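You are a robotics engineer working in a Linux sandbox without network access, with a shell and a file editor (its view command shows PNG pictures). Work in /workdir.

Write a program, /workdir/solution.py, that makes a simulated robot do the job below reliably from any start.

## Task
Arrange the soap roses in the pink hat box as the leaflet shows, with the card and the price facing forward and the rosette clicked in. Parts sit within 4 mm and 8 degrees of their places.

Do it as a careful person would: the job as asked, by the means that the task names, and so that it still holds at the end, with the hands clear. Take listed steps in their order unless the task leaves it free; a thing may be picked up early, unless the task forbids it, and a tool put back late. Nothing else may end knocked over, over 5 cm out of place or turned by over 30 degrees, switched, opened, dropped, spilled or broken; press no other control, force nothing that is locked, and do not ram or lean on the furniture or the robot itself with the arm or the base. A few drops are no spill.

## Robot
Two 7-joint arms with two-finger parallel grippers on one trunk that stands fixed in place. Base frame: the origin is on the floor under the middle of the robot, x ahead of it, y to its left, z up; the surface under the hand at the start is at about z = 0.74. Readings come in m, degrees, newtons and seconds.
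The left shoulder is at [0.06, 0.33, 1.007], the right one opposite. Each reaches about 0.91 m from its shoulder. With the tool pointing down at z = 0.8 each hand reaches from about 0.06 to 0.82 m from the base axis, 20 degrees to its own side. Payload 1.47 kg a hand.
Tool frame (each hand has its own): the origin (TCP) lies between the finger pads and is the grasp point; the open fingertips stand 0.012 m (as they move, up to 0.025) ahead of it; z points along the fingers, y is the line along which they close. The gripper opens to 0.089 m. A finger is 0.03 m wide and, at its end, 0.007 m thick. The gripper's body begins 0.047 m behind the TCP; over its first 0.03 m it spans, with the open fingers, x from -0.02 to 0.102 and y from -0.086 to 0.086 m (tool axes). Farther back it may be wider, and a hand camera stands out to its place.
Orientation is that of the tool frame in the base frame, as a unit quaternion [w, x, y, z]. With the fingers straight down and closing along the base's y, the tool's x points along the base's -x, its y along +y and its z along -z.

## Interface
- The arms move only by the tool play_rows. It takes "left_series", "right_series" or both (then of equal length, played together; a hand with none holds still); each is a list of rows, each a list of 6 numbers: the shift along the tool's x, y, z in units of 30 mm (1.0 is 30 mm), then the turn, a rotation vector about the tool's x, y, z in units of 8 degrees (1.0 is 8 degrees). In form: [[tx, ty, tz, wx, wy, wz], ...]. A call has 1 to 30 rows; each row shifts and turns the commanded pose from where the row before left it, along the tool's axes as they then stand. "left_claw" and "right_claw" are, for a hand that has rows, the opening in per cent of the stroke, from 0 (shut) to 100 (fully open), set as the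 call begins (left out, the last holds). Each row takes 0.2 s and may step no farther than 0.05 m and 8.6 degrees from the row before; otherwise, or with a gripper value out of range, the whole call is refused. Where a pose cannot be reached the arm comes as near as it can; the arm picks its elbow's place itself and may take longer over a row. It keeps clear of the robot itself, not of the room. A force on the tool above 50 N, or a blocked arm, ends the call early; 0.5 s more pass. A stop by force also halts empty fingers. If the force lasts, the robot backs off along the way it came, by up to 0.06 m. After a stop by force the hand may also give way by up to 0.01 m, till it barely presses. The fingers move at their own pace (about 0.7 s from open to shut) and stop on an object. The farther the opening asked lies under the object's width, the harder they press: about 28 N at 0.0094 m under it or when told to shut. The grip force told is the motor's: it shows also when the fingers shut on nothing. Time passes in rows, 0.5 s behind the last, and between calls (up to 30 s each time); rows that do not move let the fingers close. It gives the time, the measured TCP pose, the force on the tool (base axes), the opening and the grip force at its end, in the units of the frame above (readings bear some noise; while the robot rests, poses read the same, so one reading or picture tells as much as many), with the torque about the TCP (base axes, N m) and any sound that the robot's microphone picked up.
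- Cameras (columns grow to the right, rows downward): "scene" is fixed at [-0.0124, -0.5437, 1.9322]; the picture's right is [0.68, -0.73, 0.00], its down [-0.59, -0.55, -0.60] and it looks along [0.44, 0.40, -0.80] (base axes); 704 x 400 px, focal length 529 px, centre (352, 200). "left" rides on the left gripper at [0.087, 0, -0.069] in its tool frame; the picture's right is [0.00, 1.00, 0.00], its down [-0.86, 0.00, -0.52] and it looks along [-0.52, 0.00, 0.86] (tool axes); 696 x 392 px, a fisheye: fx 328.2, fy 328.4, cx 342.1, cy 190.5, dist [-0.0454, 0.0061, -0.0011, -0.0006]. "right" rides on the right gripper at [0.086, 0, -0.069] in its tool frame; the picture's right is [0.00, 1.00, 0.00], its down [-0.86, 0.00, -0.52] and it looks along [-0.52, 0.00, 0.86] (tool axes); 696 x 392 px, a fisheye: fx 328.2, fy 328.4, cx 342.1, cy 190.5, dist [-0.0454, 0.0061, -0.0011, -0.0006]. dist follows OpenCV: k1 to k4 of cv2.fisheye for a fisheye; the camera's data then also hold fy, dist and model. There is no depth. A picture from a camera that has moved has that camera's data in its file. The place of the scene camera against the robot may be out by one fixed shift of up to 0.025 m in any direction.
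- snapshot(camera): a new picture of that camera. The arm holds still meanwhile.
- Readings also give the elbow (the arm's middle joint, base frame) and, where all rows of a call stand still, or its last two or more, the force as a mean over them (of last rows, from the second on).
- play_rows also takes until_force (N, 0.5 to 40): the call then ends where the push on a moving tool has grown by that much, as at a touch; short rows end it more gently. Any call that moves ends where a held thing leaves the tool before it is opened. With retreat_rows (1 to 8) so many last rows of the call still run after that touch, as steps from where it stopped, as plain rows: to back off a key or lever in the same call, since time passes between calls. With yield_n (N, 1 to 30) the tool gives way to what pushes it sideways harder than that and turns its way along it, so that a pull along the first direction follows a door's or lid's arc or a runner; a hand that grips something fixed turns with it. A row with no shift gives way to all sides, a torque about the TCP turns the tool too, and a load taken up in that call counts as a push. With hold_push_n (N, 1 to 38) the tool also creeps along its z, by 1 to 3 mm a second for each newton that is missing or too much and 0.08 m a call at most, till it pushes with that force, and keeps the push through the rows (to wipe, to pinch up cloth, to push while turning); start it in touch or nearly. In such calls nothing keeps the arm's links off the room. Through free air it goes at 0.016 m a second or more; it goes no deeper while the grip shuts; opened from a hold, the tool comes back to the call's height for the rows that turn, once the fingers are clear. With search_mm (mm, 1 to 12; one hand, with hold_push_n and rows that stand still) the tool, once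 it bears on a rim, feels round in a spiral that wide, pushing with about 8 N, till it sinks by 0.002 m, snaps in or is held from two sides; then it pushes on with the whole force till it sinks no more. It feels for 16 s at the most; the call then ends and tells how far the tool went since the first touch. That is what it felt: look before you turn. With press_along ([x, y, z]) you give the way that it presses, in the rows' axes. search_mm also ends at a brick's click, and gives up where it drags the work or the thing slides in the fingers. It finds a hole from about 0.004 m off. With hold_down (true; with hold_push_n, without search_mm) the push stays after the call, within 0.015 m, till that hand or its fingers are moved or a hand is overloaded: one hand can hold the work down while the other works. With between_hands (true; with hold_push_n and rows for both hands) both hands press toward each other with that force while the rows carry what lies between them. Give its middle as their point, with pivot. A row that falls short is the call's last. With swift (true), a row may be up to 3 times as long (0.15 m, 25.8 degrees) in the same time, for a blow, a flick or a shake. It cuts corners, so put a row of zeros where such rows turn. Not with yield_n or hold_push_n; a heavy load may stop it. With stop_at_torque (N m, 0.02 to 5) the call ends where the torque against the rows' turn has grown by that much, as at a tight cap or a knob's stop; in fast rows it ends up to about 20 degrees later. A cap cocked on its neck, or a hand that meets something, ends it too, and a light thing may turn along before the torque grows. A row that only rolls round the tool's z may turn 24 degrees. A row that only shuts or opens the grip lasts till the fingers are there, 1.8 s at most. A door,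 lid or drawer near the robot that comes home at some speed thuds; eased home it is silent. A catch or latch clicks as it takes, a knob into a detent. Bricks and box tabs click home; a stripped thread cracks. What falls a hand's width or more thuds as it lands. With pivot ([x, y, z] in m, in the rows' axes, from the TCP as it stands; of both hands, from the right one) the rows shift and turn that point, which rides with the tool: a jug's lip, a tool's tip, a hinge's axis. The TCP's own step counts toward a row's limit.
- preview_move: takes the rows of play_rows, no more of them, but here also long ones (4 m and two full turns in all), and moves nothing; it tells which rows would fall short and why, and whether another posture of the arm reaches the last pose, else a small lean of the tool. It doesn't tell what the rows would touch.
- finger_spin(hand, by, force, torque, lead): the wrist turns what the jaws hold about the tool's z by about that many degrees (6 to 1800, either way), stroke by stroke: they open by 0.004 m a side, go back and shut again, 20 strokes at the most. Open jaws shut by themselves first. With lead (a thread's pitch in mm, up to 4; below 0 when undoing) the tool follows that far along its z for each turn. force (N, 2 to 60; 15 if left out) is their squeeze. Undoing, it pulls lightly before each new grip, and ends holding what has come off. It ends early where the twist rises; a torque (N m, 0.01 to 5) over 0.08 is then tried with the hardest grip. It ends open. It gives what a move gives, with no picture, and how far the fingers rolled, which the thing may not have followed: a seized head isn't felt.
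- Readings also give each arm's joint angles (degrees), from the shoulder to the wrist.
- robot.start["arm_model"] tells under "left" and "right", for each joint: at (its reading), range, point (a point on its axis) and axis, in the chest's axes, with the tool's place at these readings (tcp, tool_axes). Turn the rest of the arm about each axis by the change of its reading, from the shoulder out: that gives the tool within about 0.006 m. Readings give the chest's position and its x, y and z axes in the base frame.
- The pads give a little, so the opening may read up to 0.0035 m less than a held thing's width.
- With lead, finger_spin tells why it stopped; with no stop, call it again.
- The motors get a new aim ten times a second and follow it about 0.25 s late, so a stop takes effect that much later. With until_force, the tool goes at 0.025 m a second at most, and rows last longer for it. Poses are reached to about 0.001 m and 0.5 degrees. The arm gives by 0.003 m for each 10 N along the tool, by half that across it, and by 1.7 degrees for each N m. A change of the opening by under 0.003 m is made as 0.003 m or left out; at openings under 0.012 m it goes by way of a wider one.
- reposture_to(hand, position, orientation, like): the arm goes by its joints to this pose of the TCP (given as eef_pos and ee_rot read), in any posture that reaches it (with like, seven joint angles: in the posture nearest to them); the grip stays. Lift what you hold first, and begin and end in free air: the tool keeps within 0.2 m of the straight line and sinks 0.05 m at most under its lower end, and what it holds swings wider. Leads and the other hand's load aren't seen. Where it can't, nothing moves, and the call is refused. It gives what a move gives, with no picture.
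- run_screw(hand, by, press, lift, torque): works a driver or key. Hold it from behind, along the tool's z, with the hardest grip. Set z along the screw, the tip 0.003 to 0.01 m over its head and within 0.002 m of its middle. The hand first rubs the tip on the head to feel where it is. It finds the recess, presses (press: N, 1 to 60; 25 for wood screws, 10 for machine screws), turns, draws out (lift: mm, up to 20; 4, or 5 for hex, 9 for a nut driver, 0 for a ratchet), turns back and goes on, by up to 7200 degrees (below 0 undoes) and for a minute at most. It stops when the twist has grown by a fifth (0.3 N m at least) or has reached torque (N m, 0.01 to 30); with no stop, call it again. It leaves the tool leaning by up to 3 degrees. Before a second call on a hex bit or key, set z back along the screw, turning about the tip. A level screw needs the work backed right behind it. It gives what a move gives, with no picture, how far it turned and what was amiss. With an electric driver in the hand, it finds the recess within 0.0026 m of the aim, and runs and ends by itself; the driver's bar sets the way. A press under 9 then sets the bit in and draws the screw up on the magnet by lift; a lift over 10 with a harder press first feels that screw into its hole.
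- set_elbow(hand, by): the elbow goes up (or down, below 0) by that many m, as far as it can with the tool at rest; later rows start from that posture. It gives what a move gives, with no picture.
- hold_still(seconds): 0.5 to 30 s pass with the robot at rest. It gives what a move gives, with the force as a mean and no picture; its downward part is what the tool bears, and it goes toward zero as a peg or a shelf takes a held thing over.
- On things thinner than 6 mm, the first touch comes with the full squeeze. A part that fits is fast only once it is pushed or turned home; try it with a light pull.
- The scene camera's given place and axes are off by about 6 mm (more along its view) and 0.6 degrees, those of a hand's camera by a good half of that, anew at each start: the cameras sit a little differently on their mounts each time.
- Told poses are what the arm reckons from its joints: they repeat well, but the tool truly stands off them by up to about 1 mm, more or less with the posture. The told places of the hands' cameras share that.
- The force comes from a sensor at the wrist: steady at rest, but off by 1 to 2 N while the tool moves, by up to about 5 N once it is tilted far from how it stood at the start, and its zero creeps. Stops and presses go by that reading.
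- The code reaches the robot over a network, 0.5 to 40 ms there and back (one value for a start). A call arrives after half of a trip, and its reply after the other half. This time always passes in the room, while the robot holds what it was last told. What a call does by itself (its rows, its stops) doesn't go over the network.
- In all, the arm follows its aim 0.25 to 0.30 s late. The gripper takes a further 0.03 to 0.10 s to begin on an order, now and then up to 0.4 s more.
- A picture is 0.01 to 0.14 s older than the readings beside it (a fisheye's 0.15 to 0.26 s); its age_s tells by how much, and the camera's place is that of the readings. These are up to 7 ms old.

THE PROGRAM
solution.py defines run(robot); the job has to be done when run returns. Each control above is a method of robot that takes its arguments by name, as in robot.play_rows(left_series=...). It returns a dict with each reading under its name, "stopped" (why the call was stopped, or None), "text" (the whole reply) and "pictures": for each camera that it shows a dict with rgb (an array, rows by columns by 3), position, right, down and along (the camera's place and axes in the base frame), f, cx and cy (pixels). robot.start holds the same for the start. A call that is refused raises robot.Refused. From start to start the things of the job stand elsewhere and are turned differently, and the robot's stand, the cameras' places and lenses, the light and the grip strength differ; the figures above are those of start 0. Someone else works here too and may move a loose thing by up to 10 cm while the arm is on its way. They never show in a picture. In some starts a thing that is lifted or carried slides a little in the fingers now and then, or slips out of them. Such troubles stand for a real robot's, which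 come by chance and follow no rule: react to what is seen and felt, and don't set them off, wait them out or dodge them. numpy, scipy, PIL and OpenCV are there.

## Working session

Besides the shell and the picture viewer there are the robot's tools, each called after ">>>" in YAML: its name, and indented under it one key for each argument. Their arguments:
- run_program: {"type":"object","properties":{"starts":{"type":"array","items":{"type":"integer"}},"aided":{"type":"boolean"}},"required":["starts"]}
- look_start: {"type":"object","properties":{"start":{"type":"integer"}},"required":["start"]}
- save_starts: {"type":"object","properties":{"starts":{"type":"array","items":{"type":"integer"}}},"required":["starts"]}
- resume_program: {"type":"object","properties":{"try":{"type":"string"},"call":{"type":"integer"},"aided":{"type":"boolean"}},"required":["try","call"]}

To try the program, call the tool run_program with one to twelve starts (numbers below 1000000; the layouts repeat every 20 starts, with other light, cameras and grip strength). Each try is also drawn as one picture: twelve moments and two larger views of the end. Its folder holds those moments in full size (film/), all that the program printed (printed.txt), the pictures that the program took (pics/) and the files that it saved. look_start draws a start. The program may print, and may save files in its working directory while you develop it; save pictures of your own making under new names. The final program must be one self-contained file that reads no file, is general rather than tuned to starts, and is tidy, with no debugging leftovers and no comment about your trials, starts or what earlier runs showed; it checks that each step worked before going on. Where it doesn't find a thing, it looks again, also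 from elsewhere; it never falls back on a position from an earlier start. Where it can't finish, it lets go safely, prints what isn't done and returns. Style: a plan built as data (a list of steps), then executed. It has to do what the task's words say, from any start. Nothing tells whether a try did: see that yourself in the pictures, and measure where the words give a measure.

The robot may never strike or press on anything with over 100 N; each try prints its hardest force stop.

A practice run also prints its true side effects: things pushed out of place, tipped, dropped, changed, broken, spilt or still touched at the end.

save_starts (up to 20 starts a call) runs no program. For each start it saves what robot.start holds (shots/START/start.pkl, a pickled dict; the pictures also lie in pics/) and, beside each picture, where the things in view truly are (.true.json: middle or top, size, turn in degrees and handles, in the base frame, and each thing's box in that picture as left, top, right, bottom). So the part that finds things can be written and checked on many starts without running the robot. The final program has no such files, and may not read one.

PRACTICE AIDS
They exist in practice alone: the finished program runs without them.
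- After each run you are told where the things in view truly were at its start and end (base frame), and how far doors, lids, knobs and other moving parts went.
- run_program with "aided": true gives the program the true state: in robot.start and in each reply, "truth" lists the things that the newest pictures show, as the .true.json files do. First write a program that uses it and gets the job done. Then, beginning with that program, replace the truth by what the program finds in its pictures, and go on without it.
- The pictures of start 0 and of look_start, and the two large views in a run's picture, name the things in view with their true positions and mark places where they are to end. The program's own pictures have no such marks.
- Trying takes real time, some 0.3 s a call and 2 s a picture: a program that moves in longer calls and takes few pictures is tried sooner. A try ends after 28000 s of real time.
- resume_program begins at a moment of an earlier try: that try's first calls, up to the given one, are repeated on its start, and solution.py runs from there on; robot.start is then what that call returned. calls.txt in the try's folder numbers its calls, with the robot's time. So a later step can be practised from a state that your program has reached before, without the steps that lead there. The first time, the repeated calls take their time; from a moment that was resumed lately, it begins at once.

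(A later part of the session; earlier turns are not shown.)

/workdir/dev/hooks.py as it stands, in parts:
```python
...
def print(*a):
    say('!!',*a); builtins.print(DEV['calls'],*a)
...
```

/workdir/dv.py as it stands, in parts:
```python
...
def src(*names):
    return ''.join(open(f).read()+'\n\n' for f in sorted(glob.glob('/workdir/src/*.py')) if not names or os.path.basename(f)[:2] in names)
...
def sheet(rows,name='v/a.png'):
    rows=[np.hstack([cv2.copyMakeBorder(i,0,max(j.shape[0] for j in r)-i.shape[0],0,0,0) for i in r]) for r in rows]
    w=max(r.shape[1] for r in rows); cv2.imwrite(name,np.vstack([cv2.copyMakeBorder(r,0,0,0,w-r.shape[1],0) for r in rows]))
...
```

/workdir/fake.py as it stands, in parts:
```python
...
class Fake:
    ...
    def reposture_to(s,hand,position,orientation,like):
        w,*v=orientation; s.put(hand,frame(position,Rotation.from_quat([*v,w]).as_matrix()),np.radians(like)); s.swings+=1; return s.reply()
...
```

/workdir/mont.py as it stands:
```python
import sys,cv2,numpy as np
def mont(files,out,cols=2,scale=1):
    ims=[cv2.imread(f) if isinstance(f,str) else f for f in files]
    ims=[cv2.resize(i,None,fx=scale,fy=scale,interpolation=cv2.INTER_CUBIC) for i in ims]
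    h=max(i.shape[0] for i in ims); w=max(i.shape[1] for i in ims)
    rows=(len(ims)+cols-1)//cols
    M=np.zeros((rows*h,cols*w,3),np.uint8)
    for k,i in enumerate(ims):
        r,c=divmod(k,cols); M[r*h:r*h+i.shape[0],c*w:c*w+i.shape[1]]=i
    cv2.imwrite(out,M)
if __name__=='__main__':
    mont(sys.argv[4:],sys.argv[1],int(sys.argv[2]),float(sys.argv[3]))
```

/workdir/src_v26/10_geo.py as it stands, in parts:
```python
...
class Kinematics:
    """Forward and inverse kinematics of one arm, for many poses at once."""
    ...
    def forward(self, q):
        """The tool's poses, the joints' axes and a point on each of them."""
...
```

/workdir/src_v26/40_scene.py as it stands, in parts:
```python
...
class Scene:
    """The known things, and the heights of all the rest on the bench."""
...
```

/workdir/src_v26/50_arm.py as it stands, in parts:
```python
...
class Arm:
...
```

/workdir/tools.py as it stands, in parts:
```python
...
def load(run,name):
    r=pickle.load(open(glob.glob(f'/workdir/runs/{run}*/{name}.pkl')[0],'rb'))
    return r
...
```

```bash
cd /workdir; cat dev/hooks.py dev/e_ros.py mk.py dv.py lg.sh ed.py
```

```text
# ================= dev hooks
import time, pickle, traceback, builtins, json
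_tl=open('truth.txt','w')
np.set_printoptions(precision=4,suppress=True,linewidth=220)
DEV=dict(n=0,calls=0,t=0,t0=time.time(),truth=[],rt=0.0,job=None,pics=[],first=0)
_log=open('log.txt','w')
def say(*a):
    builtins.print('[%d %.0fs %.0fr]'%(DEV['calls'],DEV['t'],time.time()-DEV['t0']),*a,file=_log,flush=True)
def print(*a):
    say('!!',*a); builtins.print(DEV['calls'],*a)
class Spy:
    def __init__(s,r): s.r=r; s.start=r.start; s.Refused=r.Refused
    def __getattr__(s,k):
        def f(**a):
            t0=time.time()
            try: r=getattr(s.r,k)(**a)
            except s.Refused as e: say('REFUSED',k,str(e)[:100],{q:np.round(v,3).tolist() if q!='hand' else v for q,v in a.items() if 'series' not in q},DEV.get(a.get('hand'))); raise
            finally: DEV['calls']+=1; DEV['rt']+=time.time()-t0
            DEV['t']=r.get('t',DEV['t'])
            for h in ('left','right'): DEV[h]=r.get(h+'_joint angles',DEV.get(h))
            if r.get('truth'): DEV['truth']=r['truth']; _tl.write(json.dumps([DEV['calls'],DEV['t'],r['truth']],default=list)+'\n'); _tl.flush()
            DEV['box']=next((t for t in r.get('truth') or [] if t['name']=='pink hat box'),DEV.get('box'))
            if r.get('stopped') or r.get('heard'): say('  stop:',k,str(r.get('stopped')).split(': ')[-1][:40],r.get('heard'),r.get('left_wrist_force'),r.get('right_wrist_force'))
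            return r
        return f
def _wrap(cls,name,after=None,before=None):
    f=getattr(cls,name)
    def g(s,*a,**k):
        if before: before(s,*a,**k)
        r=f(s,*a,**k)
        if after: after(s,r,*a,**k)
        return r
    setattr(cls,name,g)
def _overlay(S,pose):
    out=[]
    for p in S.patches:
        im=np.ascontiguousarray(p.picture.read(p.picture.rgb,p.points)[:,:,::-1]); g=np.clip(p.gain[0]*127+128,0,255).astype(np.uint8); two=[]
        for im in (np.clip(im*1.3,0,255).astype(np.uint8),cv2.cvtColor(g,cv2.COLOR_GRAY2BGR)):
            for coat,col in list(zip(S.coats,((255,255,0),(0,255,255),(255,0,0))))[::-1]:
                for b in coat.bodies: cv2.polylines(im,[cv2.convexHull(np.round(p.project(pose[None],b)[0]*16).astype(np.int32))],True,col,1,cv2.LINE_AA,4)
            two.append(im)
        out.append(np.vstack(two))
    return np.hstack(out)
def _err(p):
    if not DEV['truth']: return ''
    t=min(DEV['truth'],key=lambda t:norm(np.array(t['centre'])-p)); return 'true-est %s %s'%(t['name'],((np.array(t['centre'])-p)*1000).round(1))
def _fit(s,r,pose,slack,about=None,rounds=22):
    if rounds<20: return
    d=inverse(pose)@r; DEV['n']+=1; name='fit_%04d_%d.jpg'%(DEV['calls'],DEV['n'])
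    say('  fit',name,s.coats[-1].colour,'at',r[:3,3],'moved',(d[:3,3]*1000).round(1),np.degrees(Rotation.from_matrix(d[:3,:3]).as_rotvec()).round(1),'match',s.match(r).T.round(2).tolist(),_err(r[:3,3]))
    cv2.imwrite(name,_overlay(s,r))
    if DEV.get('keep'): pickle.dump(dict(pics=[_pic(p.picture) for p in s.patches],pose=r,start=pose,colours=[c.colour for c in s.coats]),open(name[:-4]+'.pkl','wb'))
def _pic(p):
    q=object.__new__(Picture); d={k:v for k,v in p.__dict__.items() if k in ('opening','told','focal','centre','lens','size')}
    return dict(d,png=cv2.imencode('.png',p.rgb)[1],offset=p.camera.offset,wood=p.camera.wood)
_wrap(Sight,'fit',_fit)
def _slide(s,r,target,guard=None,pace=1):
    if r>0.002 or pace<.01: say('  slide',s.name,guard,'to',target[:3,3],'short %.1f'%(r*1000),'ang %.1f'%apart(s.pose,target))
_wrap(Arm,'slide',_slide)
_wrap(Arm,'claw',lambda s,r,w: abs(s.width-w)>.0006 and say('  claw',s.name,w,s.width))
def _swing(s,r,goal,pose=None):
    e=s.kinematics.forward(np.array([s.q,goal]))[2][:,3]
    if not r or norm(e[0]-e[1])>.12 or abs(s.q[6]-goal[6])>.7: say('  swing off',s.name,r,np.degrees(s.q-goal).round(),'elbow',(e[0]-e[1]).round(2),'q',np.degrees(s.q).round())
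_wrap(Arm,'swing',_swing)
_wrap(Job,'plan_transfer',lambda s,r,place,things: say('PLAN',place.kind,place.colour,place.pose[:2,3],r and (r.thing.at,'up' if r.thing.upright else 'lying',r.arm.name,r.grip.part,r.grip.opened,round(r.cost,1))))
_wrap(Job,'measure_box',lambda s,r,*a,**k: say('  box',r[1:],((r[0][:3,3]-s.box.at)*1000).round(1),'%.2f'%wrap(azimuth(r[0][:3,0])-azimuth(s.box.pose[:3,0]))))
_wrap(Job,'take_stock',lambda s,r,*a,**k: say('STOCK',*['\n   %s %s %.2f %s'%(t.name,t.at.round(3),t.score,'^'*bool(t.upright)) for t in s.scene.things if not t.place]))
_wrap(Job,'track_box',lambda s,r,*a,**k: say('  TRACK',r,s.box.at,'%.1f'%azimuth(s.box.pose[:3,0])))
_wrap(Job,'shows',lambda s,r,t,p: (not r or t.kind!='rose') and say('  shows',t.name,len(p),r,t.at))
_wrap(Job,'set_down',None,lambda s,arm: say('SETDOWN',arm.name,arm.load.name))
_wrap(Job,'feel_in',lambda s,r,arm,place,tool: say('  feel',r,'f',arm.force,'h %.1f'%((arm.pose[2,3]-tool[2,3])*1000)))
def truth_of(s,arm,target,name):
    "look so that few other things are in the picture"
    ways,tools=vantages(); ways=np.tile(ways,(5,1)); tools=np.concatenate([frame(R=turn(Y,0))@tools@CAMERA@frame(R=R)@inverse(CAMERA) for R in (np.eye(3),turn(X,30),turn(X,-20),turn(Y,42),turn(Y,-42))])
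    tools=shifted(tools,target-.13*ways); others=np.array([t.at for t in s.scene.things])
    v=carry(inverse(tools@CAMERA),others); a=np.degrees(np.arctan2(np.hypot(v[...,0],v[...,1]),v[...,2]))/np.hypot(v[...,0],v[...,1])
    n=((abs(v[...,0]*a)<66)&(abs(v[...,1]*a)<41)).sum(1); hidden=arm.distance(target-np.arange(.045,.12,.012)[:,None]*ways[:,None]).min(1)
    costs=np.maximum(n-9,0)*.7+apart(tools,arm.pose)/100+3*ramp(hidden,.012,0)+np.maximum(-tools[:,0,2],0)+3*(ways[:,2]>-.4)
    for k in range(3):
        try: arm.attain(lambda:arm.choose(tools[:,None],costs,[(arm.balls(),.015)]),'look')
        except Mishap as e: return say('TRUTH',name,e)
        arm.look(); t=[t for t in DEV['truth'] if name in t['name']]
        if t:
            t=t[0]; b=DEV['box']; f=heading(b['yaw']-90); d=np.array(t['centre'])-b['centre']+.007*f
            return say('TRUTH',name,'f %.0f l %.0f z %.0f yaw %.0f tilt %.0f'%(d@f*1000,d@np.cross(Z,f)*1000,t['centre'][2]*1000,wrap(t['yaw']-b['yaw']),t['tilt']))
        costs=costs+4*(apart(tools,arm.pose)<40)
    say('TRUTH',name,'not listed',len(DEV['truth']))
def _audit(s):
    if s.holder or not s.box or DEV.get('audited'): return
    DEV['audited']=1
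    try:
        arm=s.nearest_arm(s.box.at); arm.other.park(); f,l=s.box.pose[:3,0],s.box.pose[:3,1]
        P=[arm.view(s.box.at+.06*Z+.04*f,[-.8*f+.3*l-Z],distance=.24),arm.view(s.box.at+.06*Z+.03*f,[-Z],distance=.26)]
        cv2.imwrite('audit.jpg',np.vstack([p.rgb[:,130:570,::-1] for p in P]))
        for t in s.scene.things:
            if t.place and t.kind in ('card','price','rosette') and DEV['truth']: truth_of(s,arm,t.solids[0].pose[:3,3],dict(card='greeting').get(t.kind,t.kind))
        say('AUDIT box az %.0f'%azimuth(f))
    except Mishap as e: say('audit',e)
PLAN.insert(-1,Step(8.5,'audit',_audit))
_cal=calibrate
def calibrate(*a):
    r=_cal(*a); say('CAL',r,a[0].offset[:3,3]*1000); return r
_run=run
def run(robot):
    try: _run(Spy(robot))
    except Exception: print(traceback.format_exc())
    import resource; print('end: sim %.0f s, real %.0f s, of it robot %.0f s, %d MB'%(DEV['t'],time.time()-DEV['t0'],DEV['rt'],resource.getrusage(resource.RUSAGE_SELF).ru_maxrss//1024))
def _t(s): 
    r=s.thing('rosette'); arm=min(s.arms,key=lambda a:norm(a.pose[:3,3]-r.at)); truth_of(s,arm,r.solids[0].pose[:3,3],'rosette')
    P=[arm.view(r.at,[-Z+k*.3*s.box.pose[:3,1]],ignore=[r],distance=.15) for k in (1,-1)]
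    Sight(r.coats,P,s.seat_of(r.place)).fit(s.seat_of(r.place),[.0005,.0005,.002,.05,.05,.2])
def _turn(s):
    r=s.thing('rosette'); arm=min(s.arms,key=lambda a:norm(a.pose[:3,3]-r.at)); g=LAST_GRIPS['rosette']
    move=s.close_on(arm,r,g); arm.load=None; r.held=''
    for by in (5,10,15):
        pivot=frame(r.at,turn(Z,by))@frame(-r.at)
        arm.slide(pivot@move.poses[2],guard=10); rep=arm.robot.hold_still(seconds=.5); say('turned',by,rep[arm.name+'_wrist_force'],rep[arm.name+'_moment'])
    arm.claw(g.loose); arm.slide(shifted(arm.aim,.06*Z))
PLAN=[p for p in PLAN if p.stage<6 or p.stage>=8]
PLAN+=[Step(3.5,'t',_t),Step(4.5,'t2',_t),Step(4.6,'turn',_turn),Step(4.7,'t3',_t)]
import sys
from dv import src
s=src().rstrip()+'\n'
if 'final' not in sys.argv:
    s+=open('dev/hooks.py').read()
    for f in sys.argv[1:]: s+='\n'+(open(f).read() if f.endswith('.py') else f)+'\n'
open('solution.py','w').write(s); compile(s,'solution.py','exec'); print(len(s.splitlines()),'lines')
import pickle,glob,cv2,numpy as np,os
from mont import mont
np.set_printoptions(precision=4,suppress=True,linewidth=200)
def src(*names):
    return ''.join(open(f).read()+'\n\n' for f in sorted(glob.glob('/workdir/src/*.py')) if not names or os.path.basename(f)[:2] in names)
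def log(s):
    return pickle.load(open(sorted(glob.glob(f'/workdir/runs/*_start{s}/log.pkl'))[-1],'rb'))
def bgr(rgb): return np.ascontiguousarray(rgb[:,:,::-1])
def truth(L):
    T={}
    for t in L['start']['truth']+[t for v in L['views'] for t in v['truth']]:
        if not any(k[0]==t['name'] and np.linalg.norm(np.array(k[1])-t['centre'])<0.005 for k in T): T[(t['name'],tuple(t['centre']))]=t
    return list(T.values())
def pics(L,G,tags=('survey','cal')):
    cams={h:G['Camera']() for h in ('left','right')}
    P=[]
    for v in L['views']:
        if v['tag'] in tags:
            p=G['Picture'](v['pic'],cams[v['hand']],v['reading'][v['hand']+'_grip_width']); p.hand=v['hand']; p.tag=v['tag']; p.reading=v['reading']; P.append(p)
    for h in cams: G['learn_wood'](cams[h],[p for p in P if p.hand==h and p.tag=='survey'])
    return P,cams

COL=dict(wood=(40,60,80),stem=(0,255,0),foam=(0,110,0),cream=(255,255,255),pink=(255,0,255),red=(0,0,255),box=(200,150,200))
def classes(p):
    o=sum(p.map(k)[...,None]*np.array(c) for k,c in COL.items())+(1-p.seen)[...,None]*(bgr(p.rgb)*1.5+[60,0,0])
    return np.clip(o,0,255).astype(np.uint8)
def calibrated(s,G,tags=('survey','cal')):
    L=log(s); P,cams=pics(L,G,tags); e,box,ris=pickle.load(open('/workdir/cal.pkl','rb'))[s]
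    for h,c in cams.items(): c.error=e[h]; c.offset=G['nudged'](np.eye(4),e[h])
    return L,P,box,ris
def overlay(S,pose,scale=1):
    out=[]
    for p in S.patches:
        im=bgr(p.picture.read(p.picture.rgb,p.points)); g=np.clip(p.gain[0]*127+128,0,255).astype(np.uint8)
        for im in (np.clip(im*1.3,0,255).astype(np.uint8),cv2.cvtColor(g,cv2.COLOR_GRAY2BGR)):
            im=cv2.resize(im,None,fx=scale,fy=scale,interpolation=cv2.INTER_CUBIC)
            for coat,col in list(zip(S.coats,((255,255,0),(0,255,255),(255,0,0))))[::-1]:
                for b in coat.bodies:
                    cv2.polylines(im,[cv2.convexHull(np.round(((p.project(pose[None],b)[0]+.5)*scale-.5)*16).astype(np.int32))],True,col,1,cv2.LINE_AA,4)
            out.append(im)
    return out
def kept(f,G):
    d=pickle.load(open(f,'rb')); P=[]
    for k in d['pics']:
        p=object.__new__(G['Picture']); p.__dict__.update({a:b for a,b in k.items() if a not in('png','offset','wood')})
        p.rgb=cv2.imdecode(k['png'],1); p.maps={}; p.camera=G['Camera'](); p.camera.offset=k['offset']; p.camera.wood=k['wood']; P.append(p)
    return P,d['pose'],d['start']
def sheet(rows,name='v/a.png'):
    rows=[np.hstack([cv2.copyMakeBorder(i,0,max(j.shape[0] for j in r)-i.shape[0],0,0,0) for i in r]) for r in rows]
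    w=max(r.shape[1] for r in rows); cv2.imwrite(name,np.vstack([cv2.copyMakeBorder(r,0,0,0,w-r.shape[1],0) for r in rows]))
def shot(f,G,cam,opening=0.04):
    import json
    d=json.load(open(f[:-4]+'.json')); d['rgb']=bgr(cv2.imread(f)); return G['Picture'](d,cam,opening)
#!/bin/bash
# lg.sh run start [from] [to]
grep -v "^   [a-z]" runs/$1_start$2/log.txt | awk -v a=${3:-0} -v b=${4:-99999} '{n=substr($1,2)+0; if ($1 !~ /^\[/ || (n>=a && n<=b)) print}' | sed -e 's/stopped in row [0-9]* (\([a-z]*\) hand): the force on the tool changed.*got/touch/' -e 's/np.float64//g; s/array//g; s/  */ /g' | cut -c1-250
def sub(p,*pairs):
    s=open(p).read()
    for a,b in zip(pairs[::2],pairs[1::2]):
        assert a in s,(p,a)
        s=s.replace(a,b)
    open(p,'w').write(s)
def between(p,a,b,new):
    s=open(p).read(); i=s.index(a); j=s.index(b,i) if b else len(s)
    open(p,'w').write(s[:i]+new+s[j:])
```

```bash
cd /workdir; ls -d runs/027*; ./lg.sh 027 82 120 260 | cut -c1-200
```

```text
runs/027_start70
runs/027_start72
runs/027_start75
runs/027_start77
runs/027_start78
runs/027_start82
[122 144s 132r] box (30, 0) [-0.2 0.1 0. ] 0.04
[122 144s 132r] shows riser 2 True [ 0.6085 -0.0215 0.8379]
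[122 144s 132r] PLAN rosette [ 0.1048 -0.0397] (([ 0.4446, -0.3841, 0.7702]), 'lying', 'right', 'post', 0.046, (10.0))
[136 161s 146r] fit fit_0136_1.jpg satin at [ 0.4442 -0.3849 0.7701] moved [-0.1 0.2 -0. ] [-0. 0.4 0. ] match [[0.92, 0.75, 0.85], [0.96, 0.95, 0.95]] true-est pink soap rose [256.8 186.9 18.9]
[139 166s 150r] stop: play_rows the force on the tool passed its limit a None [0.0, -0.3, -0.1] [1.8, -0.1, 3.0]
[139 166s 150r] claw right 0.0 0.0076
[140 167s 151r] slide right None to [ 0.4383 -0.3929 0.8323] short 4.1 ang 0.4
[153 184s 170r] fit fit_0153_2.jpg satin at [ 0.3894 -0.0809 0.9391] moved [ 0.4 -0.3 0.3] [ 0.1 9.6 -0.1] match [[0.38, 0.99], [0.95, 0.91]] true-est red soap rose [ -1.4 67.9 -180.1]
[156 190s 175r] claw left 0.024 0.0321
[177 218s 209r] box (3, 0) [-0.6 -0.2 0.1] -0.17
[177 218s 210r] box (4, 0) [0.5 0.5 0.6] 0.37
[177 218s 210r] box (12, 0) [ 0.6 1. -0. ] 0.35
[177 218s 210r] fit fit_0177_3.jpg satin at [0.499 0.0096 0.8917] moved [ 2.7 -2.8 0.4] [-0.8 3.5 5.4] match [[0.92, 0.85], [0.92, 0.91]] true-est green foam riser [110. -29.6 -52.7]
[179 224s 216r] stop: play_rows the force on the tool changed by as much None [0.4, -0.7, -0.3] [0.2, 0.1, 0.2]
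[179 224s 216r] slide left 6 to [0.4738 0.0111 0.8497] short 8.6 ang 0.3
[180 225s 217r] feel False f [ 0.6 -0.7 -0.9] h 22.0
[182 228s 221r] stop: play_rows the force on the tool changed by as much None [0.8, -0.9, -0.2] [0.2, 0.1, 0.3]
[182 228s 221r] slide left 6 to [0.4764 0.0111 0.8497] short 8.4 ang 0.6
[183 229s 221r] feel False f [ 0.9 -0.8 -1.1] h 22.1
[185 233s 225r] stop: play_rows the force on the tool changed by as much None [1.3, -0.4, -0.5] [0.2, 0.3, 0.5]
[185 233s 225r] slide left 6 to [0.4712 0.0111 0.8497] short 8.7 ang 0.3
[186 233s 226r] feel False f [ 0.8 -0.8 -0.5] h 22.2
[188 237s 230r] stop: play_rows the force on the tool changed by as much None [1.1, -0.4, -0.1] [-0.3, 0.0, 0.5]
[188 237s 230r] slide left 6 to [0.4751 0.0134 0.8497] short 8.6 ang 0.3
[189 238s 231r] feel False f [ 0.9 -0.5 -1. ] h 21.9
[191 242s 236r] slide left 6 to [0.4725 0.0088 0.8497] short 3.6 ang 0.7
[192 243s 237r] slide left None to [0.4725 0.0088 0.8647] short 2.1 ang 0.5
[192 243s 237r] feel False f [ 1. -0.6 -1. ] h 22.6
[194 246s 241r] stop: play_rows the force on the tool changed by as much None [0.9, -0.7, -0.6] [0.2, -0.1, 0.4]
[194 246s 241r] slide left 6 to [0.4725 0.0134 0.8497] short 7.4 ang 0.2
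[195 247s 242r] feel False f [ 0.9 -0.9 -0.9] h 21.5
[197 252s 246r] stop: play_rows the force on the tool changed by as much None [0.5, -0.8, -0.9] [0.2, 0.0, 0.2]
[197 252s 246r] slide left 6 to [0.4751 0.0088 0.8497] short 5.6 ang 0.1
[198 252s 247r] feel False f [ 1. -0.7 -1.2] h 22.2
[212 268s 263r] box (3, 0) [-0.6 0.2 -0.2] 0.11
[212 268s 263r] box (6, 0) [0. 0.5 0.5] 0.10
[212 268s 263r] box (12, 0) [ 0.2 0.8 -0.2] 0.33
[212 268s 263r] fit fit_0212_4.jpg satin at [0.5018 0.014 0.8948] moved [-0.6 2. -2.7] [ 0.4 -3.5 -5.5] match [[0.95, 0.95], [0.93, 0.98]] true-est green foam riser [106.2 -34. -55.8]
[214 274s 269r] slide left 6 to [0.4736 0.0116 0.8484] short 1.6 ang 0.2
[215 276s 272r] slide left 5.0 to [0.4736 0.0116 0.8434] short 1.3 ang 0.4
[215 276s 272r] feel True f [ 1.2 -0.5 -0.6] h 2.6
[217 278s 273r] slide left None to [0.4736 0.0116 0.9034] short 2.3 ang 0.4
[223 283s 277r] box (20, 0) [-1.9 0.3 0.2] 0.38
[223 283s 277r] fit fit_0223_5.jpg satin at [0.4991 0.0101 0.8234] moved [-0.6 -1.7 -1.4] [ 0. 0. -0.] match [[0.98, 0.96]] true-est green foam riser [107.9 -30.1 15.6]
[223 283s 277r] shows rosette 2 True [0.4984 0.0117 0.822 ]
[232 290s 284r] TRUTH rosette not listed 16
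[239 297s 289r] fit fit_0239_6.jpg satin at [0.4992 0.0117 0.8251] moved [-0.9 -0.1 -3.1] [-1.6 -5. -3.4] match [[0.82, 0.75], [0.94, 0.95]] true-est green foam riser [107.8 -31.7 13.9]
[243 301s 293r] box (6, 0) [ 0.2 0. -0.2] -0.01
[246 308s 301r] stop: play_rows the force on the tool changed by as much None [0.8, 0.0, 1.2] [0.1, 0.0, 0.1]
[246 308s 301r] slide left 8 to [0.5006 0.0119 0.843 ] short 9.1 ang 0.2
[247 311s 306r] stop: play_rows the force on the tool changed by as much snap [0.6, 0.3, 0.9] [0.1, -0.3, 0.1]
[247 311s 306r] slide left 15 to [0.5006 0.0119 0.836 ] short 15.1 ang 0.1
[254 316s 311r] box (18, 0) [-2.3 0.8 0.3] 0.75
[254 316s 312r] fit fit_0254_7.jpg satin at [0.4959 0.0113 0.8235] moved [-0.1 0.2 -1.4] [ 0. 0. -0.] match [[0.98, 0.97]] true-est green foam riser [109.1 -30.3 15.5]
[254 316s 312r] shows rosette 2 True [0.4959 0.0111 0.8221]
```

```bash
cd /workdir; python -c "
import cv2,numpy as np
from dv import sheet
import glob
fs=['runs/027_start82/fit_0177_3.jpg','runs/027_start82/fit_0212_4.jpg']
sheet([[cv2.resize(cv2.imread(f),None,fx=1.5,fy=1.5) for f in fs]])
"; ./lg.sh 027 75 190 225 | grep -E "fit|feel|box" | cut -c1-170; ./lg.sh 027 78 225 420 | grep -E "fit|feel|!!|blocked" | cut -c1-200
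```

```text
[202 235s 224r] box (3, 0) [-0.7 1.7 -0.3] 0.22
[202 235s 224r] box (5, 0) [-0.4 -1.2 0.7] -0.45
[202 235s 224r] box (8, 0) [-0.6 -1. -0.1] -0.47
[202 235s 224r] fit fit_0202_3.jpg satin at [0.4943 0.0366 0.8926] moved [-0. -2.2 -0.7] [ 0.3 -1.1 4. ] match [[0.77, 0.86], [0.85, 0.9]] true-est green foam riser [105.
[205 242s 232r] feel False f [ 0.3 0.4 -0.4] h 22.4
[208 246s 236r] feel False f [ 0.3 0.2 -0.1] h 21.5
[211 251s 242r] feel False f [0.2 0.2 0. ] h 22.6
[214 255s 246r] feel False f [ 0.2 0.2 -0.3] h 21.6
[217 261s 252r] feel True f [0.7 0.6 0.3] h 1.9
[237 254s 243r] fit fit_0237_2.jpg satin at [0.4507 0.0777 0.9383] moved [ 2.3 -0.7 -0.9] [-0. 7. 1.] match [[0.23, 0.93], [0.86, 0.94]] true-est pink soap rose [ 49.3 80.3 -149.3]
[259 285s 275r] fit fit_0259_3.jpg satin at [0.5399 0.0097 0.8912] moved [-1.2 -2.3 -0.8] [-0.1 -5.2 3.2] match [[0.82, 0.88], [0.86, 0.9]] true-est green foam riser [ 97.1 -48.7 -52.2]
[262 292s 282r] feel False f [0.2 0.2 0.5] h 22.3
[265 296s 286r] feel False f [0. 0.2 0.5] h 21.9
[268 302s 292r] feel False f [0. 0.1 0.3] h 22.0
[271 306s 296r] feel False f [0.2 0.1 0.4] h 21.6
[274 312s 303r] feel True f [0.8 0.5 0.4] h 3.1
[283 321s 310r] fit fit_0283_4.jpg satin at [0.5377 0.0072 0.8231] moved [-1.1 -5.5 -1.2] [ 0. 0. -0.] match [[0.88, 0.9]] true-est green foam riser [ 98.3 -46.2 15.9]
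[301 337s 323r] fit fit_0301_5.jpg satin at [0.5379 0.0129 0.8244] moved [-0.6 0.3 -2.5] [ -1.6 1.6 -22. ] match [[0.8, 0.91], [0.92, 0.95]] true-est green foam riser [ 98.1 -51.9 14.6]
[317 358s 344r] fit fit_0317_6.jpg satin at [0.5332 0.0074 0.8231] moved [-0.6 -3.4 -1. ] [ 0. 0. -0.] match [[0.93, 0.95]] true-est green foam riser [100.8 -45.4 15.9]
[334 373s 358r] fit fit_0334_7.jpg satin at [0.5333 0.0108 0.822 ] moved [-0.3 0.1 0.1] [ 0.3 2.5 -14.9] match [[0.73, 0.63], [0.91, 0.93]] true-est green foam riser [100.7 -48.8 17. ]
[340 382s 364r] !! turn: the fingers missed the rosette
[387 436s 409r] !! turn: the fingers missed the rosette
```

View /workdir/v/a.png

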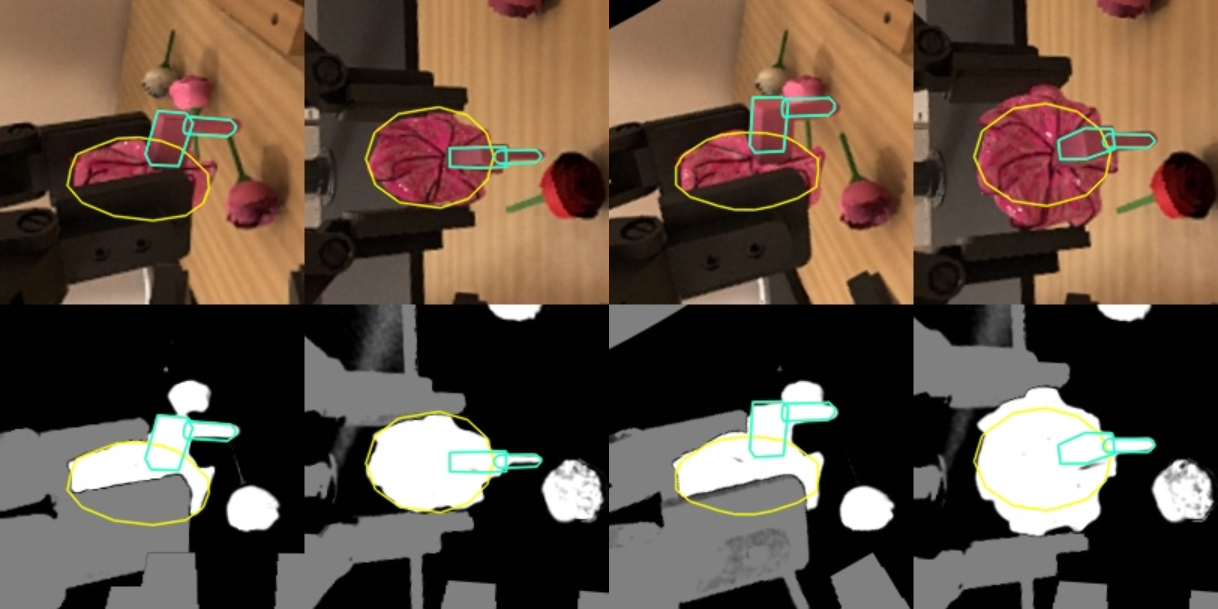

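```bash
cd /workdir; ls runs/027_start78 | head -30; sed -n 138,141p runs/027_start82/calls.txt | cut -c1-300; ./lg.sh 027 78 420 560 | cut -c1-220 | head -50
```

```text
audit.jpg
calls.txt
film
film.png
fit_0222_1.jpg
fit_0222_1.pkl
fit_0237_2.jpg
fit_0237_2.pkl
fit_0259_3.jpg
fit_0259_3.pkl
fit_0283_4.jpg
fit_0283_4.pkl
fit_0301_5.jpg
fit_0301_5.pkl
fit_0317_6.jpg
fit_0317_6.pkl
fit_0334_7.jpg
fit_0334_7.pkl
fit_0627_8.jpg
fit_0627_8.pkl
fit_0639_9.jpg
fit_0639_9.pkl
fit_0786_10.jpg
fit_0786_10.pkl
fit_0806_11.jpg
fit_0806_11.pkl
fit_0817_12.jpg
fit_0817_12.pkl
log.txt
pics
138 165.0 s play_rows
139 166.1 s play_rows
140 167.2 s play_rows
141 169.5 s reposture_to
[427 475s 443r] box (33, 0) [ 0.1 -0. -0.1] -0.01
[427 475s 443r] TRACK True [ 0.6344 -0.0385 0.8088] 173.4
[427 475s 445r] STOCK 
[431 484s 451r] claw right 0.024 0.0503
[433 487s 453r] !! turn: the fingers missed the rosette
[473 527s 489r] box (33, 0) [ 0.1 0. -0.1] -0.01
[473 527s 489r] TRACK True [ 0.6345 -0.0379 0.8087] 172.8
[473 527s 490r] STOCK 
[477 536s 497r] claw right 0.024 0.0508
[479 539s 499r] !! turn: the fingers missed the rosette
[519 580s 537r] box (33, 0) [ 0.1 -0. -0.1] -0.01
[519 580s 537r] TRACK True [ 0.6344 -0.0371 0.8088] 172.1
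[519 580s 539r] STOCK 
[523 591s 547r] claw right 0.024 0.0508
[525 594s 550r] !! turn: the fingers missed the rosette
```

```bash
cd /workdir; ./lg.sh 027 78 560 900 | grep -v "box (" | cut -c1-220 | head -50; ls runs/027_start78/film
```

```text
[565 633s 583r] TRACK True [ 0.6345 -0.0362 0.8088] 171.3
[565 633s 585r] STOCK 
[569 643s 592r] claw right 0.024 0.0508
[571 646s 594r] !! turn: the fingers missed the rosette
[611 684s 625r] TRACK True [ 0.6345 -0.0356 0.8088] 170.6
[611 684s 627r] STOCK 
[620 695s 636r] TRUTH rosette not listed 16
[627 701s 642r] fit fit_0627_8.jpg satin at [0.5372 0.0209 0.8224] moved [ 0.4 0.2 -1.6] [ 2.9 0.3 -10.1] match [[0.87, 0.9], [0.93, 0.95]] true-est pink hat box [ 89.8 -53.9 -41.4]
[627 701s 642r] PLAN price [0.1 0.0467] (([ 0.56 , -0.33 , 0.805]), 'up', 'right', 'faces', 0.016, (0.4))
[639 714s 652r] fit fit_0639_9.jpg white at [ 0.5611 -0.3315 0.8043] moved [-1.1 -1.5 0.7] [ 0.3 -2.7 0.1] match [[0.93, 0.79, 0.87]] true-est pink soap rose [ 42.9 83.5 -37.3]
[642 719s 655r] claw right 0.0 0.0015
[647 728s 664r] stop: reposture_to the arm was blocked; the commanded pose None [0.1, 1.8, -0.4] [0.3, 0.5, 0.0]
[647 728s 664r] !! price in its pocket: the left arm was stopped on its way: stopped (left hand): the arm was blocked; the commanded pose is now the measured one
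[656 739s 677r] TRACK True [ 0.6342 -0.0351 0.8097] 170.5
[663 751s 690r] stop: reposture_to the arm was blocked; the commanded pose None [-0.4, 0.5, -0.1] [0.2, 0.6, 0.1]
[663 751s 690r] !! price in its pocket: the left arm was stopped on its way: stopped (left hand): the arm was blocked; the commanded pose is now the measured one
[672 763s 704r] TRACK True [ 0.6342 -0.0354 0.81 ] 170.5
[679 775s 720r] stop: reposture_to the arm was blocked; the commanded pose None [0.0, 1.4, -0.3] [-0.2, 1.2, -0.3]
[679 775s 720r] !! price in its pocket: the left arm was stopped on its way: stopped (left hand): the arm was blocked; the commanded pose is now the measured one
[688 786s 733r] TRACK True [ 0.6343 -0.0354 0.81 ] 170.5
[695 798s 746r] stop: reposture_to the arm was blocked; the commanded pose None [-0.4, 0.7, -0.4] [0.0, 1.0, -0.1]
[695 798s 746r] !! price in its pocket: the left arm was stopped on its way: stopped (left hand): the arm was blocked; the commanded pose is now the measured one
[704 810s 761r] TRACK True [ 0.6341 -0.0353 0.81 ] 170.5
[711 822s 774r] stop: reposture_to the arm was blocked; the commanded pose None [-1.1, -2.3, -2.1] [-0.6, 0.2, -0.4]
[711 822s 774r] !! price in its pocket: the left arm was stopped on its way: stopped (left hand): the arm was blocked; the commanded pose is now the measured one
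[720 833s 789r] TRACK True [ 0.6342 -0.0353 0.8102] 170.5
[727 844s 802r] stop: reposture_to the arm was blocked; the commanded pose None [0.0, 1.1, -0.9] [-0.1, 1.0, 0.2]
[727 844s 802r] !! price in its pocket: the left arm was stopped on its way: stopped (left hand): the arm was blocked; the commanded pose is now the measured one
[727 844s 802r] SETDOWN right price
[774 898s 856r] TRACK True [ 0.6345 -0.0357 0.8084] 170.6
[774 898s 858r] STOCK 
[774 898s 858r] PLAN card [0. 0.] (([ 0.6275, -0.335 , 0.845 ]), 'up', 'right', 'faces', 0.016, (1.0))
[786 914s 871r] fit fit_0786_10.jpg white at [ 0.6263 -0.3347 0.8441] moved [1.2 0.3 0.9] [-2.5 -0.7 0.2] match [[0.76, 0.86, 0.9]] true-est pink soap rose [-22.3 86.7 -77.1]
[789 920s 875r] claw right 0.0 0.002
[806 945s 905r] fit fit_0806_11.jpg line at [ 0.6343 -0.0356 1.0322] moved [0.3 0.3 1.4] [ 0.2 -0.3 0. ] match [[0.85, 0.88], [0.6, 0.92]] true-est green foam riser [ -0.3 0.6 -193.2]
[808 953s 914r] slide right 6 to [ 0.6343 -0.0355 0.978 ] short 0.8 ang 0.4
[809 958s 920r] stop: play_rows the force on the tool changed by as much None [-0.1, 1.1, -0.6] [0.0, 0.6, 1.8]
[809 958s 920r] slide right 5.0 to [ 0.6343 -0.0355 0.96 ] short 2.3 ang 0.4
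[809 958s 920r] feel True f [0. 0.6 1.8] h -0.7
[817 965s 929r] fit fit_0817_12.jpg white at [ 0.6395 -0.0327 0.9451] moved [-5.3 3.6 -9.3] [ 0. 0. -0.] match [[0.84, 0.84]] true-est green foam riser [ -6.5 -1.3 -106.1]
[817 965s 929r] shows card 2 True [ 0.6337 -0.0355 0.9358]
[832 978s 942r] TRUTH rosette not listed 16
[842 987s 950r] TRUTH greeting not listed 16
[842 987s 950r] AUDIT box az 171
[844 990s 953r] !! not done: price in its pocket
[844 990s 953r] !! not done: turn
[844 990s 953r] !! end: sim 990 s, real 953 s, of it robot 905 s, 303 MB
00_0s.png
01_35s.png
02_80s.png
03_119s.png
04_166s.png
05_233s.png
06_360s.png
07_495s.png
08_610s.png
09_714s.png
10_881s.png
11_990s.png
```

```bash
cd /workdir; sed -n 641,648p runs/027_start78/calls.txt; cat > solution.py <<'E'
def run(robot):
    s=robot.start
    print({k:v for k,v in s.items() if k not in ('pictures','arm_model','text','truth')})
    print(s.get('text'))
E
```

```text
641 751.0 s reposture_to
642 753.1 s reposture_to
643 754.5 s reposture_to
644 757.4 s reposture_to
645 759.5 s reposture_to
646 760.5 s hold_still
647 760.5 s snapshot
648 762.2 s reposture_to
```

>>> resume_program:
  try: "027_start78"
  call: 647

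```text
start 78: the program ran to its end; ended at 752 s after 0 calls; force stops 0; side effects: rose price is still touched; picture: runs/028_start78/film.png
truly, at the start (base frame, m): pink hat box middle [0.631, -0.038, 0.781], turned -97.0 degrees; green foam riser middle [0.438, -0.222, 0.774], turned 7.0 degrees; pink soap rose middle [0.604, -0.248, 0.767], turned -175.0 degrees; cream soap rose middle [0.34, 0.254, 0.759], turned 71.0 degrees; pink soap rose middle [0.699, 0.224, 0.789], turned -90.0 degrees; cream soap rose middle [0.422, 0.225, 0.759], turned 1.0 degrees; pink soap rose middle [0.5, 0.158, 0.789], turned -90.0 degrees; cream soap rose middle [0.794, 0.251, 0.759], turned 161.0 degrees; pink soap rose middle [0.578, 0.413, 0.759], turned 68.0 degrees; cream soap rose middle [0.453, -0.048, 0.759], turned -27.0 degrees; pink soap rose middle [0.533, -0.42, 0.759], turned 53.0 degrees; cream soap rose middle [0.633, 0.291, 0.789], turned -90.0 degrees; red soap rose middle [0.695, 0.419, 0.759], turned 156.0 degrees; red soap rose middle [0.384, 0.345, 0.759], turned 108.0 degrees; red soap rose middle [0.398, 0.092, 0.759], turned 164.0 degrees; red soap rose middle [0.701, 0.157, 0.789], turned -90.0 degrees
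truly, at the end (base frame, m): pink hat box middle [0.629, -0.034, 0.781], turned -99.0 degrees; green foam riser middle [0.635, -0.035, 0.839], turned 45.0 degrees; pink soap rose middle [0.604, -0.248, 0.767], turned -175.0 degrees; cream soap rose middle [0.34, 0.254, 0.759], turned 71.0 degrees; pink soap rose middle [0.699, 0.224, 0.789], turned -90.0 degrees; cream soap rose middle [0.422, 0.225, 0.759], turned 1.0 degrees; pink soap rose middle [0.5, 0.158, 0.789], turned -90.0 degrees; cream soap rose middle [0.794, 0.251, 0.759], turned 161.0 degrees; pink soap rose middle [0.578, 0.413, 0.759], turned 68.0 degrees; cream soap rose middle [0.453, -0.048, 0.759], turned -27.0 degrees; pink soap rose middle [0.533, -0.42, 0.759], turned 53.0 degrees; cream soap rose middle [0.633, 0.291, 0.789], turned -90.0 degrees; red soap rose middle [0.695, 0.419, 0.759], turned 156.0 degrees; red soap rose middle [0.398, 0.092, 0.759], turned 164.0 degrees; red soap rose middle [0.701, 0.157, 0.789], turned -90.0 degrees; red soap rose middle [0.815, -0.331, 0.759], turned 88.0 degrees
{'stopped': None, 't': 752.4, 'left_eef_pos': [0.5844, -0.0311, 0.9866], 'left_ee_rot': [-0.048, 0.822, -0.548, 0.148], 'left_wrist_force': [0.3, 0.6, 0.0], 'left_moment': [-0.07, 0.05, -0.03], 'left_grip_width': 0.0, 'left_grasp_force': 22.5, 'left_joint angles': [37.0, 19.6, -0.8, 93.9, -7.7, 50.0, -27.0], 'left_elbow': [0.1777, 0.242, 1.2648], 'right_eef_pos': [0.3, -0.4393, 1.0803], 'right_ee_rot': [-0.001, 1.0, 0.0, -0.001], 'right_wrist_force': [0.4, 0.5, 0.2], 'right_moment': [-0.08, 0.05, -0.02], 'right_grip_width': 0.0015, 'right_grasp_force': 23.6, 'right_joint angles': [-23.4, -41.8, -0.7, 133.6, -0.5, 88.4, -23.9], 'right_elbow': [-0.0841, -0.2692, 1.2599], 'chest position': [-0.0001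, -0.0001, 1.007], 'chest axes': [[1.0, 0.0, 0.0], [0.0, 1.0, 0.0], [0.0, 0.0, 1.0]], 'stops so far': 2, 'taken': ''}
taken
```

```bash
cd /workdir; awk '$2>717 && $2<731' runs/027_start78/calls.txt; cat solution.py
```

```text
619 718.0 s play_rows
620 719.0 s play_rows
621 720.1 s play_rows
622 722.4 s reposture_to
623 724.2 s reposture_to
624 726.0 s reposture_to
625 727.5 s reposture_to
626 728.8 s reposture_to
627 730.1 s reposture_to
def run(robot):
    s=robot.start
    print({k:v for k,v in s.items() if k not in ('pictures','arm_model','text','truth')})
    print(s.get('text'))
```

>>> resume_program:
  try: "027_start78"
  call: 625

```text
start 78: the program ran to its end; ended at 721 s after 0 calls; force stops 0; side effects: rose price is still touched; picture: runs/029_start78/film.png
truly, at the start (base frame, m): pink hat box middle [0.631, -0.038, 0.781], turned -97.0 degrees; green foam riser middle [0.438, -0.222, 0.774], turned 7.0 degrees; pink soap rose middle [0.604, -0.248, 0.767], turned -175.0 degrees; cream soap rose middle [0.34, 0.254, 0.759], turned 71.0 degrees; pink soap rose middle [0.699, 0.224, 0.789], turned -90.0 degrees; cream soap rose middle [0.422, 0.225, 0.759], turned 1.0 degrees; pink soap rose middle [0.5, 0.158, 0.789], turned -90.0 degrees; cream soap rose middle [0.794, 0.251, 0.759], turned 161.0 degrees; pink soap rose middle [0.578, 0.413, 0.759], turned 68.0 degrees; cream soap rose middle [0.453, -0.048, 0.759], turned -27.0 degrees; pink soap rose middle [0.533, -0.42, 0.759], turned 53.0 degrees; cream soap rose middle [0.633, 0.291, 0.789], turned -90.0 degrees; red soap rose middle [0.695, 0.419, 0.759], turned 156.0 degrees; red soap rose middle [0.384, 0.345, 0.759], turned 108.0 degrees; red soap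 rose middle [0.398, 0.092, 0.759], turned 164.0 degrees; red soap rose middle [0.701, 0.157, 0.789], turned -90.0 degrees
truly, at the end (base frame, m): pink hat box middle [0.629, -0.034, 0.781], turned -99.0 degrees; green foam riser middle [0.635, -0.035, 0.839], turned 45.0 degrees; pink soap rose middle [0.604, -0.248, 0.767], turned -175.0 degrees; cream soap rose middle [0.34, 0.254, 0.759], turned 71.0 degrees; pink soap rose middle [0.699, 0.224, 0.789], turned -90.0 degrees; cream soap rose middle [0.422, 0.225, 0.759], turned 1.0 degrees; pink soap rose middle [0.5, 0.158, 0.789], turned -90.0 degrees; cream soap rose middle [0.794, 0.251, 0.759], turned 161.0 degrees; pink soap rose middle [0.578, 0.413, 0.759], turned 68.0 degrees; cream soap rose middle [0.453, -0.048, 0.759], turned -27.0 degrees; pink soap rose middle [0.533, -0.42, 0.759], turned 53.0 degrees; cream soap rose middle [0.633, 0.291, 0.789], turned -90.0 degrees; red soap rose middle [0.695, 0.419, 0.759], turned 156.0 degrees; red soap rose middle [0.384, 0.345, 0.759], turned 108.0 degrees; red soap rose middle [0.398, 0.092, 0.759], turned 164.0 degrees; red soap rose middle [0.701, 0.157, 0.789], turned -90.0 degrees
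{'stopped': 'stopped (left hand): the arm was blocked; the commanded pose is now the measured one', 't': 721.0, 'left_eef_pos': [0.4243, 0.1008, 1.1322], 'left_ee_rot': [0.317, 0.716, -0.289, 0.551], 'left_wrist_force': [-0.3, 0.7, -0.9], 'left_moment': [-0.11, -0.11, -0.02], 'left_grip_width': 0.0, 'left_grasp_force': 22.7, 'left_joint angles': [59.3, -46.5, -22.1, 149.5, 114.9, 5.2, -124.2], 'left_elbow': [-0.0141, 0.494, 1.244], 'right_eef_pos': [0.527, -0.0647, 0.9426], 'right_ee_rot': [0.003, 0.766, 0.643, 0.003], 'right_wrist_force': [0.1, 0.8, 0.0], 'right_moment': [-0.11, 0.02, -0.02], 'right_grip_width': 0.0015, 'right_grasp_force': 23.8, 'right_joint angles': [28.3, 13.7, 1.6, 103.9, -0.8, 62.1, -49.9], 'right_elbow': [0.165, -0.2719, 1.279], 'the left forearm leant on something, up to 27 N': '', 'chest position': [-0.0001, -0.0002, 1.007], 'chest axes': [[1.0, -0.0001, 0.0], [0.0001, 1.0, 0.0001], [0.0, -0.0001, 1.0]], 'stops so far': 1, 'stopped (left hand)': 'the arm was blocked; the commanded pose is now the measured one'}
t: 721.0
left_eef_pos: [0.4243, 0.1008, 1.1322]
left_ee_rot: [0.317, 0.716, -0.289, 0.551]
left_wrist_force: [-0.3, 0.7, -0.9]
left_moment: [-0.11, -0.11, -0.02]
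left_grip_width: 0.0
left_grasp_force: 22.7
left_joint angles: [59.3, -46.5, -22.1, 149.5, 114.9, 5.2, -124.2]
left_elbow: [-0.0141, 0.494, 1.244]
right_eef_pos: [0.527, -0.0647, 0.9426]
right_ee_rot: [0.003, 0.766, 0.643, 0.003]
right_wrist_force: [0.1, 0.8, 0.0]
right_moment: [-0.11, 0.02, -0.02]
right_grip_width: 0.0015
right_grasp_force: 23.8
right_joint angles: [28.3, 13.7, 1.6, 103.9, -0.8, 62.1, -49.9]
right_elbow: [0.165, -0.2719, 1.279]
the left forearm leant on something, up to 27 N
chest position: [-0.0001, -0.0002, 1.007]
chest axes: [[1.0, -0.0001, 0.0], [0.0001, 1.0, 0.0001], [0.0, -0.0001, 1.0]]
stops so far: 1
stopped (left hand): the arm was blocked; the commanded pose is now the measured one
```

```bash
cd /workdir; ls runs/029_start78 runs/029_start78/film; python - <<'E'
from dv import *
exec(src('10','15'))
st=pickle.load(open(glob.glob('shots/*/start.pkl')[0],'rb'))
m=st['arm_model']['left']; print(m['range'])
K=Kinematics(m,np.array(st['chest position']))
T,d,p=K.forward(np.radians([[59.3, -46.5, -22.1, 149.5, 114.9, 5.2, -124.2],[-23.4*-1, -41.8, -0.7, 133.6, -0.5, 88.4, 23.9]]))
print(T[0],p[0],p[1])
E
```

```text
runs/029_start78:
calls.txt
film
film.png
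printed.txt
solution.py

runs/029_start78/film:
00_0s.png
01_35s.png
02_58s.png
03_93s.png
04_133s.png
05_187s.png
06_233s.png
07_323s.png
08_445s.png
09_583s.png
10_648s.png
11_721s.png
[[-175.0, 175.0], [-116.0, 118.0], [-175.0, 175.0], [-3.0, 181.0], [-175.0, 175.0], [-95.0, 178.0], [-175.0, 175.0]]
[[ 0.227  -0.7629  0.6054  0.4242]
 [-0.0648 -0.6321 -0.7722  0.1007]
 [ 0.9717  0.136  -0.1929  1.1318]
 [ 0.      0.      0.      1.    ]] [[ 0.0601  0.3301  1.0068]
 [ 0.0601  0.3301  1.0068]
 [-0.0484  0.5128  1.2084]
 [-0.0143  0.4941  1.2438]
 [ 0.2365  0.2488  1.2295]
 [ 0.2365  0.2488  1.2295]
 [ 0.3335  0.2164  1.1607]] [[ 0.0601  0.3301  1.0068]
 [ 0.0601  0.3301  1.0068]
 [-0.1191  0.4076  1.2252]
 [-0.083   0.3926  1.2602]
 [ 0.2349  0.2591  1.327 ]
 [ 0.2349  0.2591  1.327 ]
 [ 0.3046  0.2297  1.2297]]
```

View /workdir/runs/029_start78/film.png

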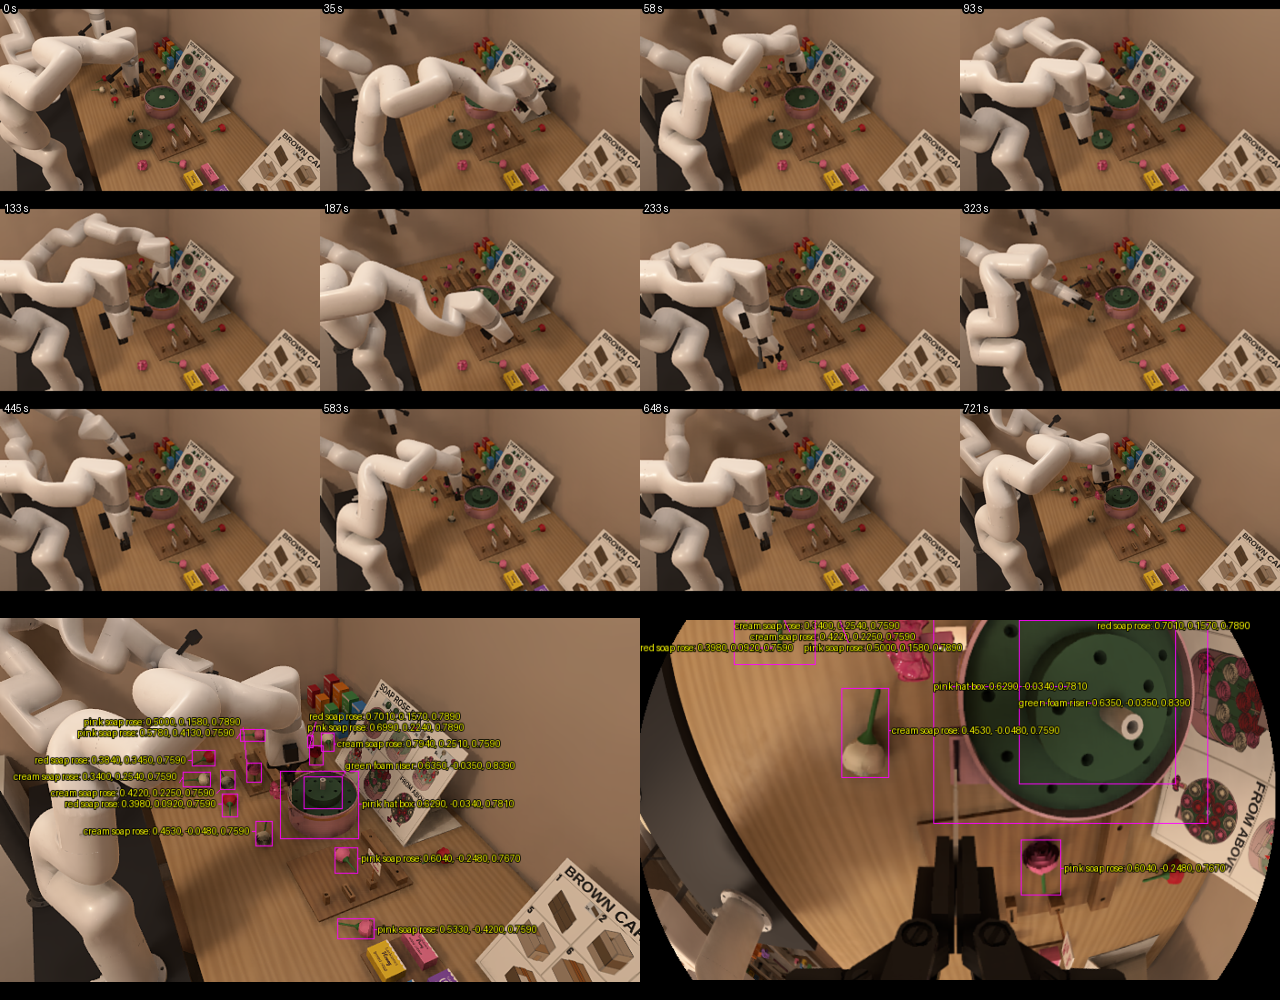

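```bash
cd /workdir; cat > dev/e_fold.py <<'E'
def run(robot):
    arm=Arm(robot,'left',Scene()); K=arm.kinematics
    robot.reposture_to(hand='right',position=[.3,-.44,1.08],orientation=[0,1,0,0])
    def go(q):
        q=np.radians(q); T=K.forward(q[None])[0][0]; x,y,z,w=Rotation.from_matrix(T[:3,:3]).as_quat().tolist()
        if T[2,3]<.95 or T[1,3]>.55: return 'skip'
        try: r=robot.reposture_to(hand='left',position=T[:3,3].tolist(),orientation=[w,x,y,z],like=np.degrees(q).tolist())
        except robot.Refused as e: return 'ref '+str(e)[:50]
        return '%s %s %s'%(np.round(r['left_joint angles']).astype(int).tolist(),'STOP' if r['stopped'] else '',[k[-30:] for k in r if 'leant' in k] or '')
    for j5,j6 in ((0,50),(45,20),(80,5),(115,5),(150,5),(115,-30),(-45,20),(-80,5),(-115,5),(-150,5)):
        for j4 in (125,138,143,147,151):
            s=go([59,-46,-22,j4,j5,j6,-60])
            if j4==151 or 'STOP' in s or 'N' in s or 'ref' in s: builtins.print(j5,j6,j4,s)
            if 'STOP' in s: break
        go([59,-46,-22,125,j5,j6,-60])
E
python mk.py dev/e_fold.py
```

```text
2100 lines
```

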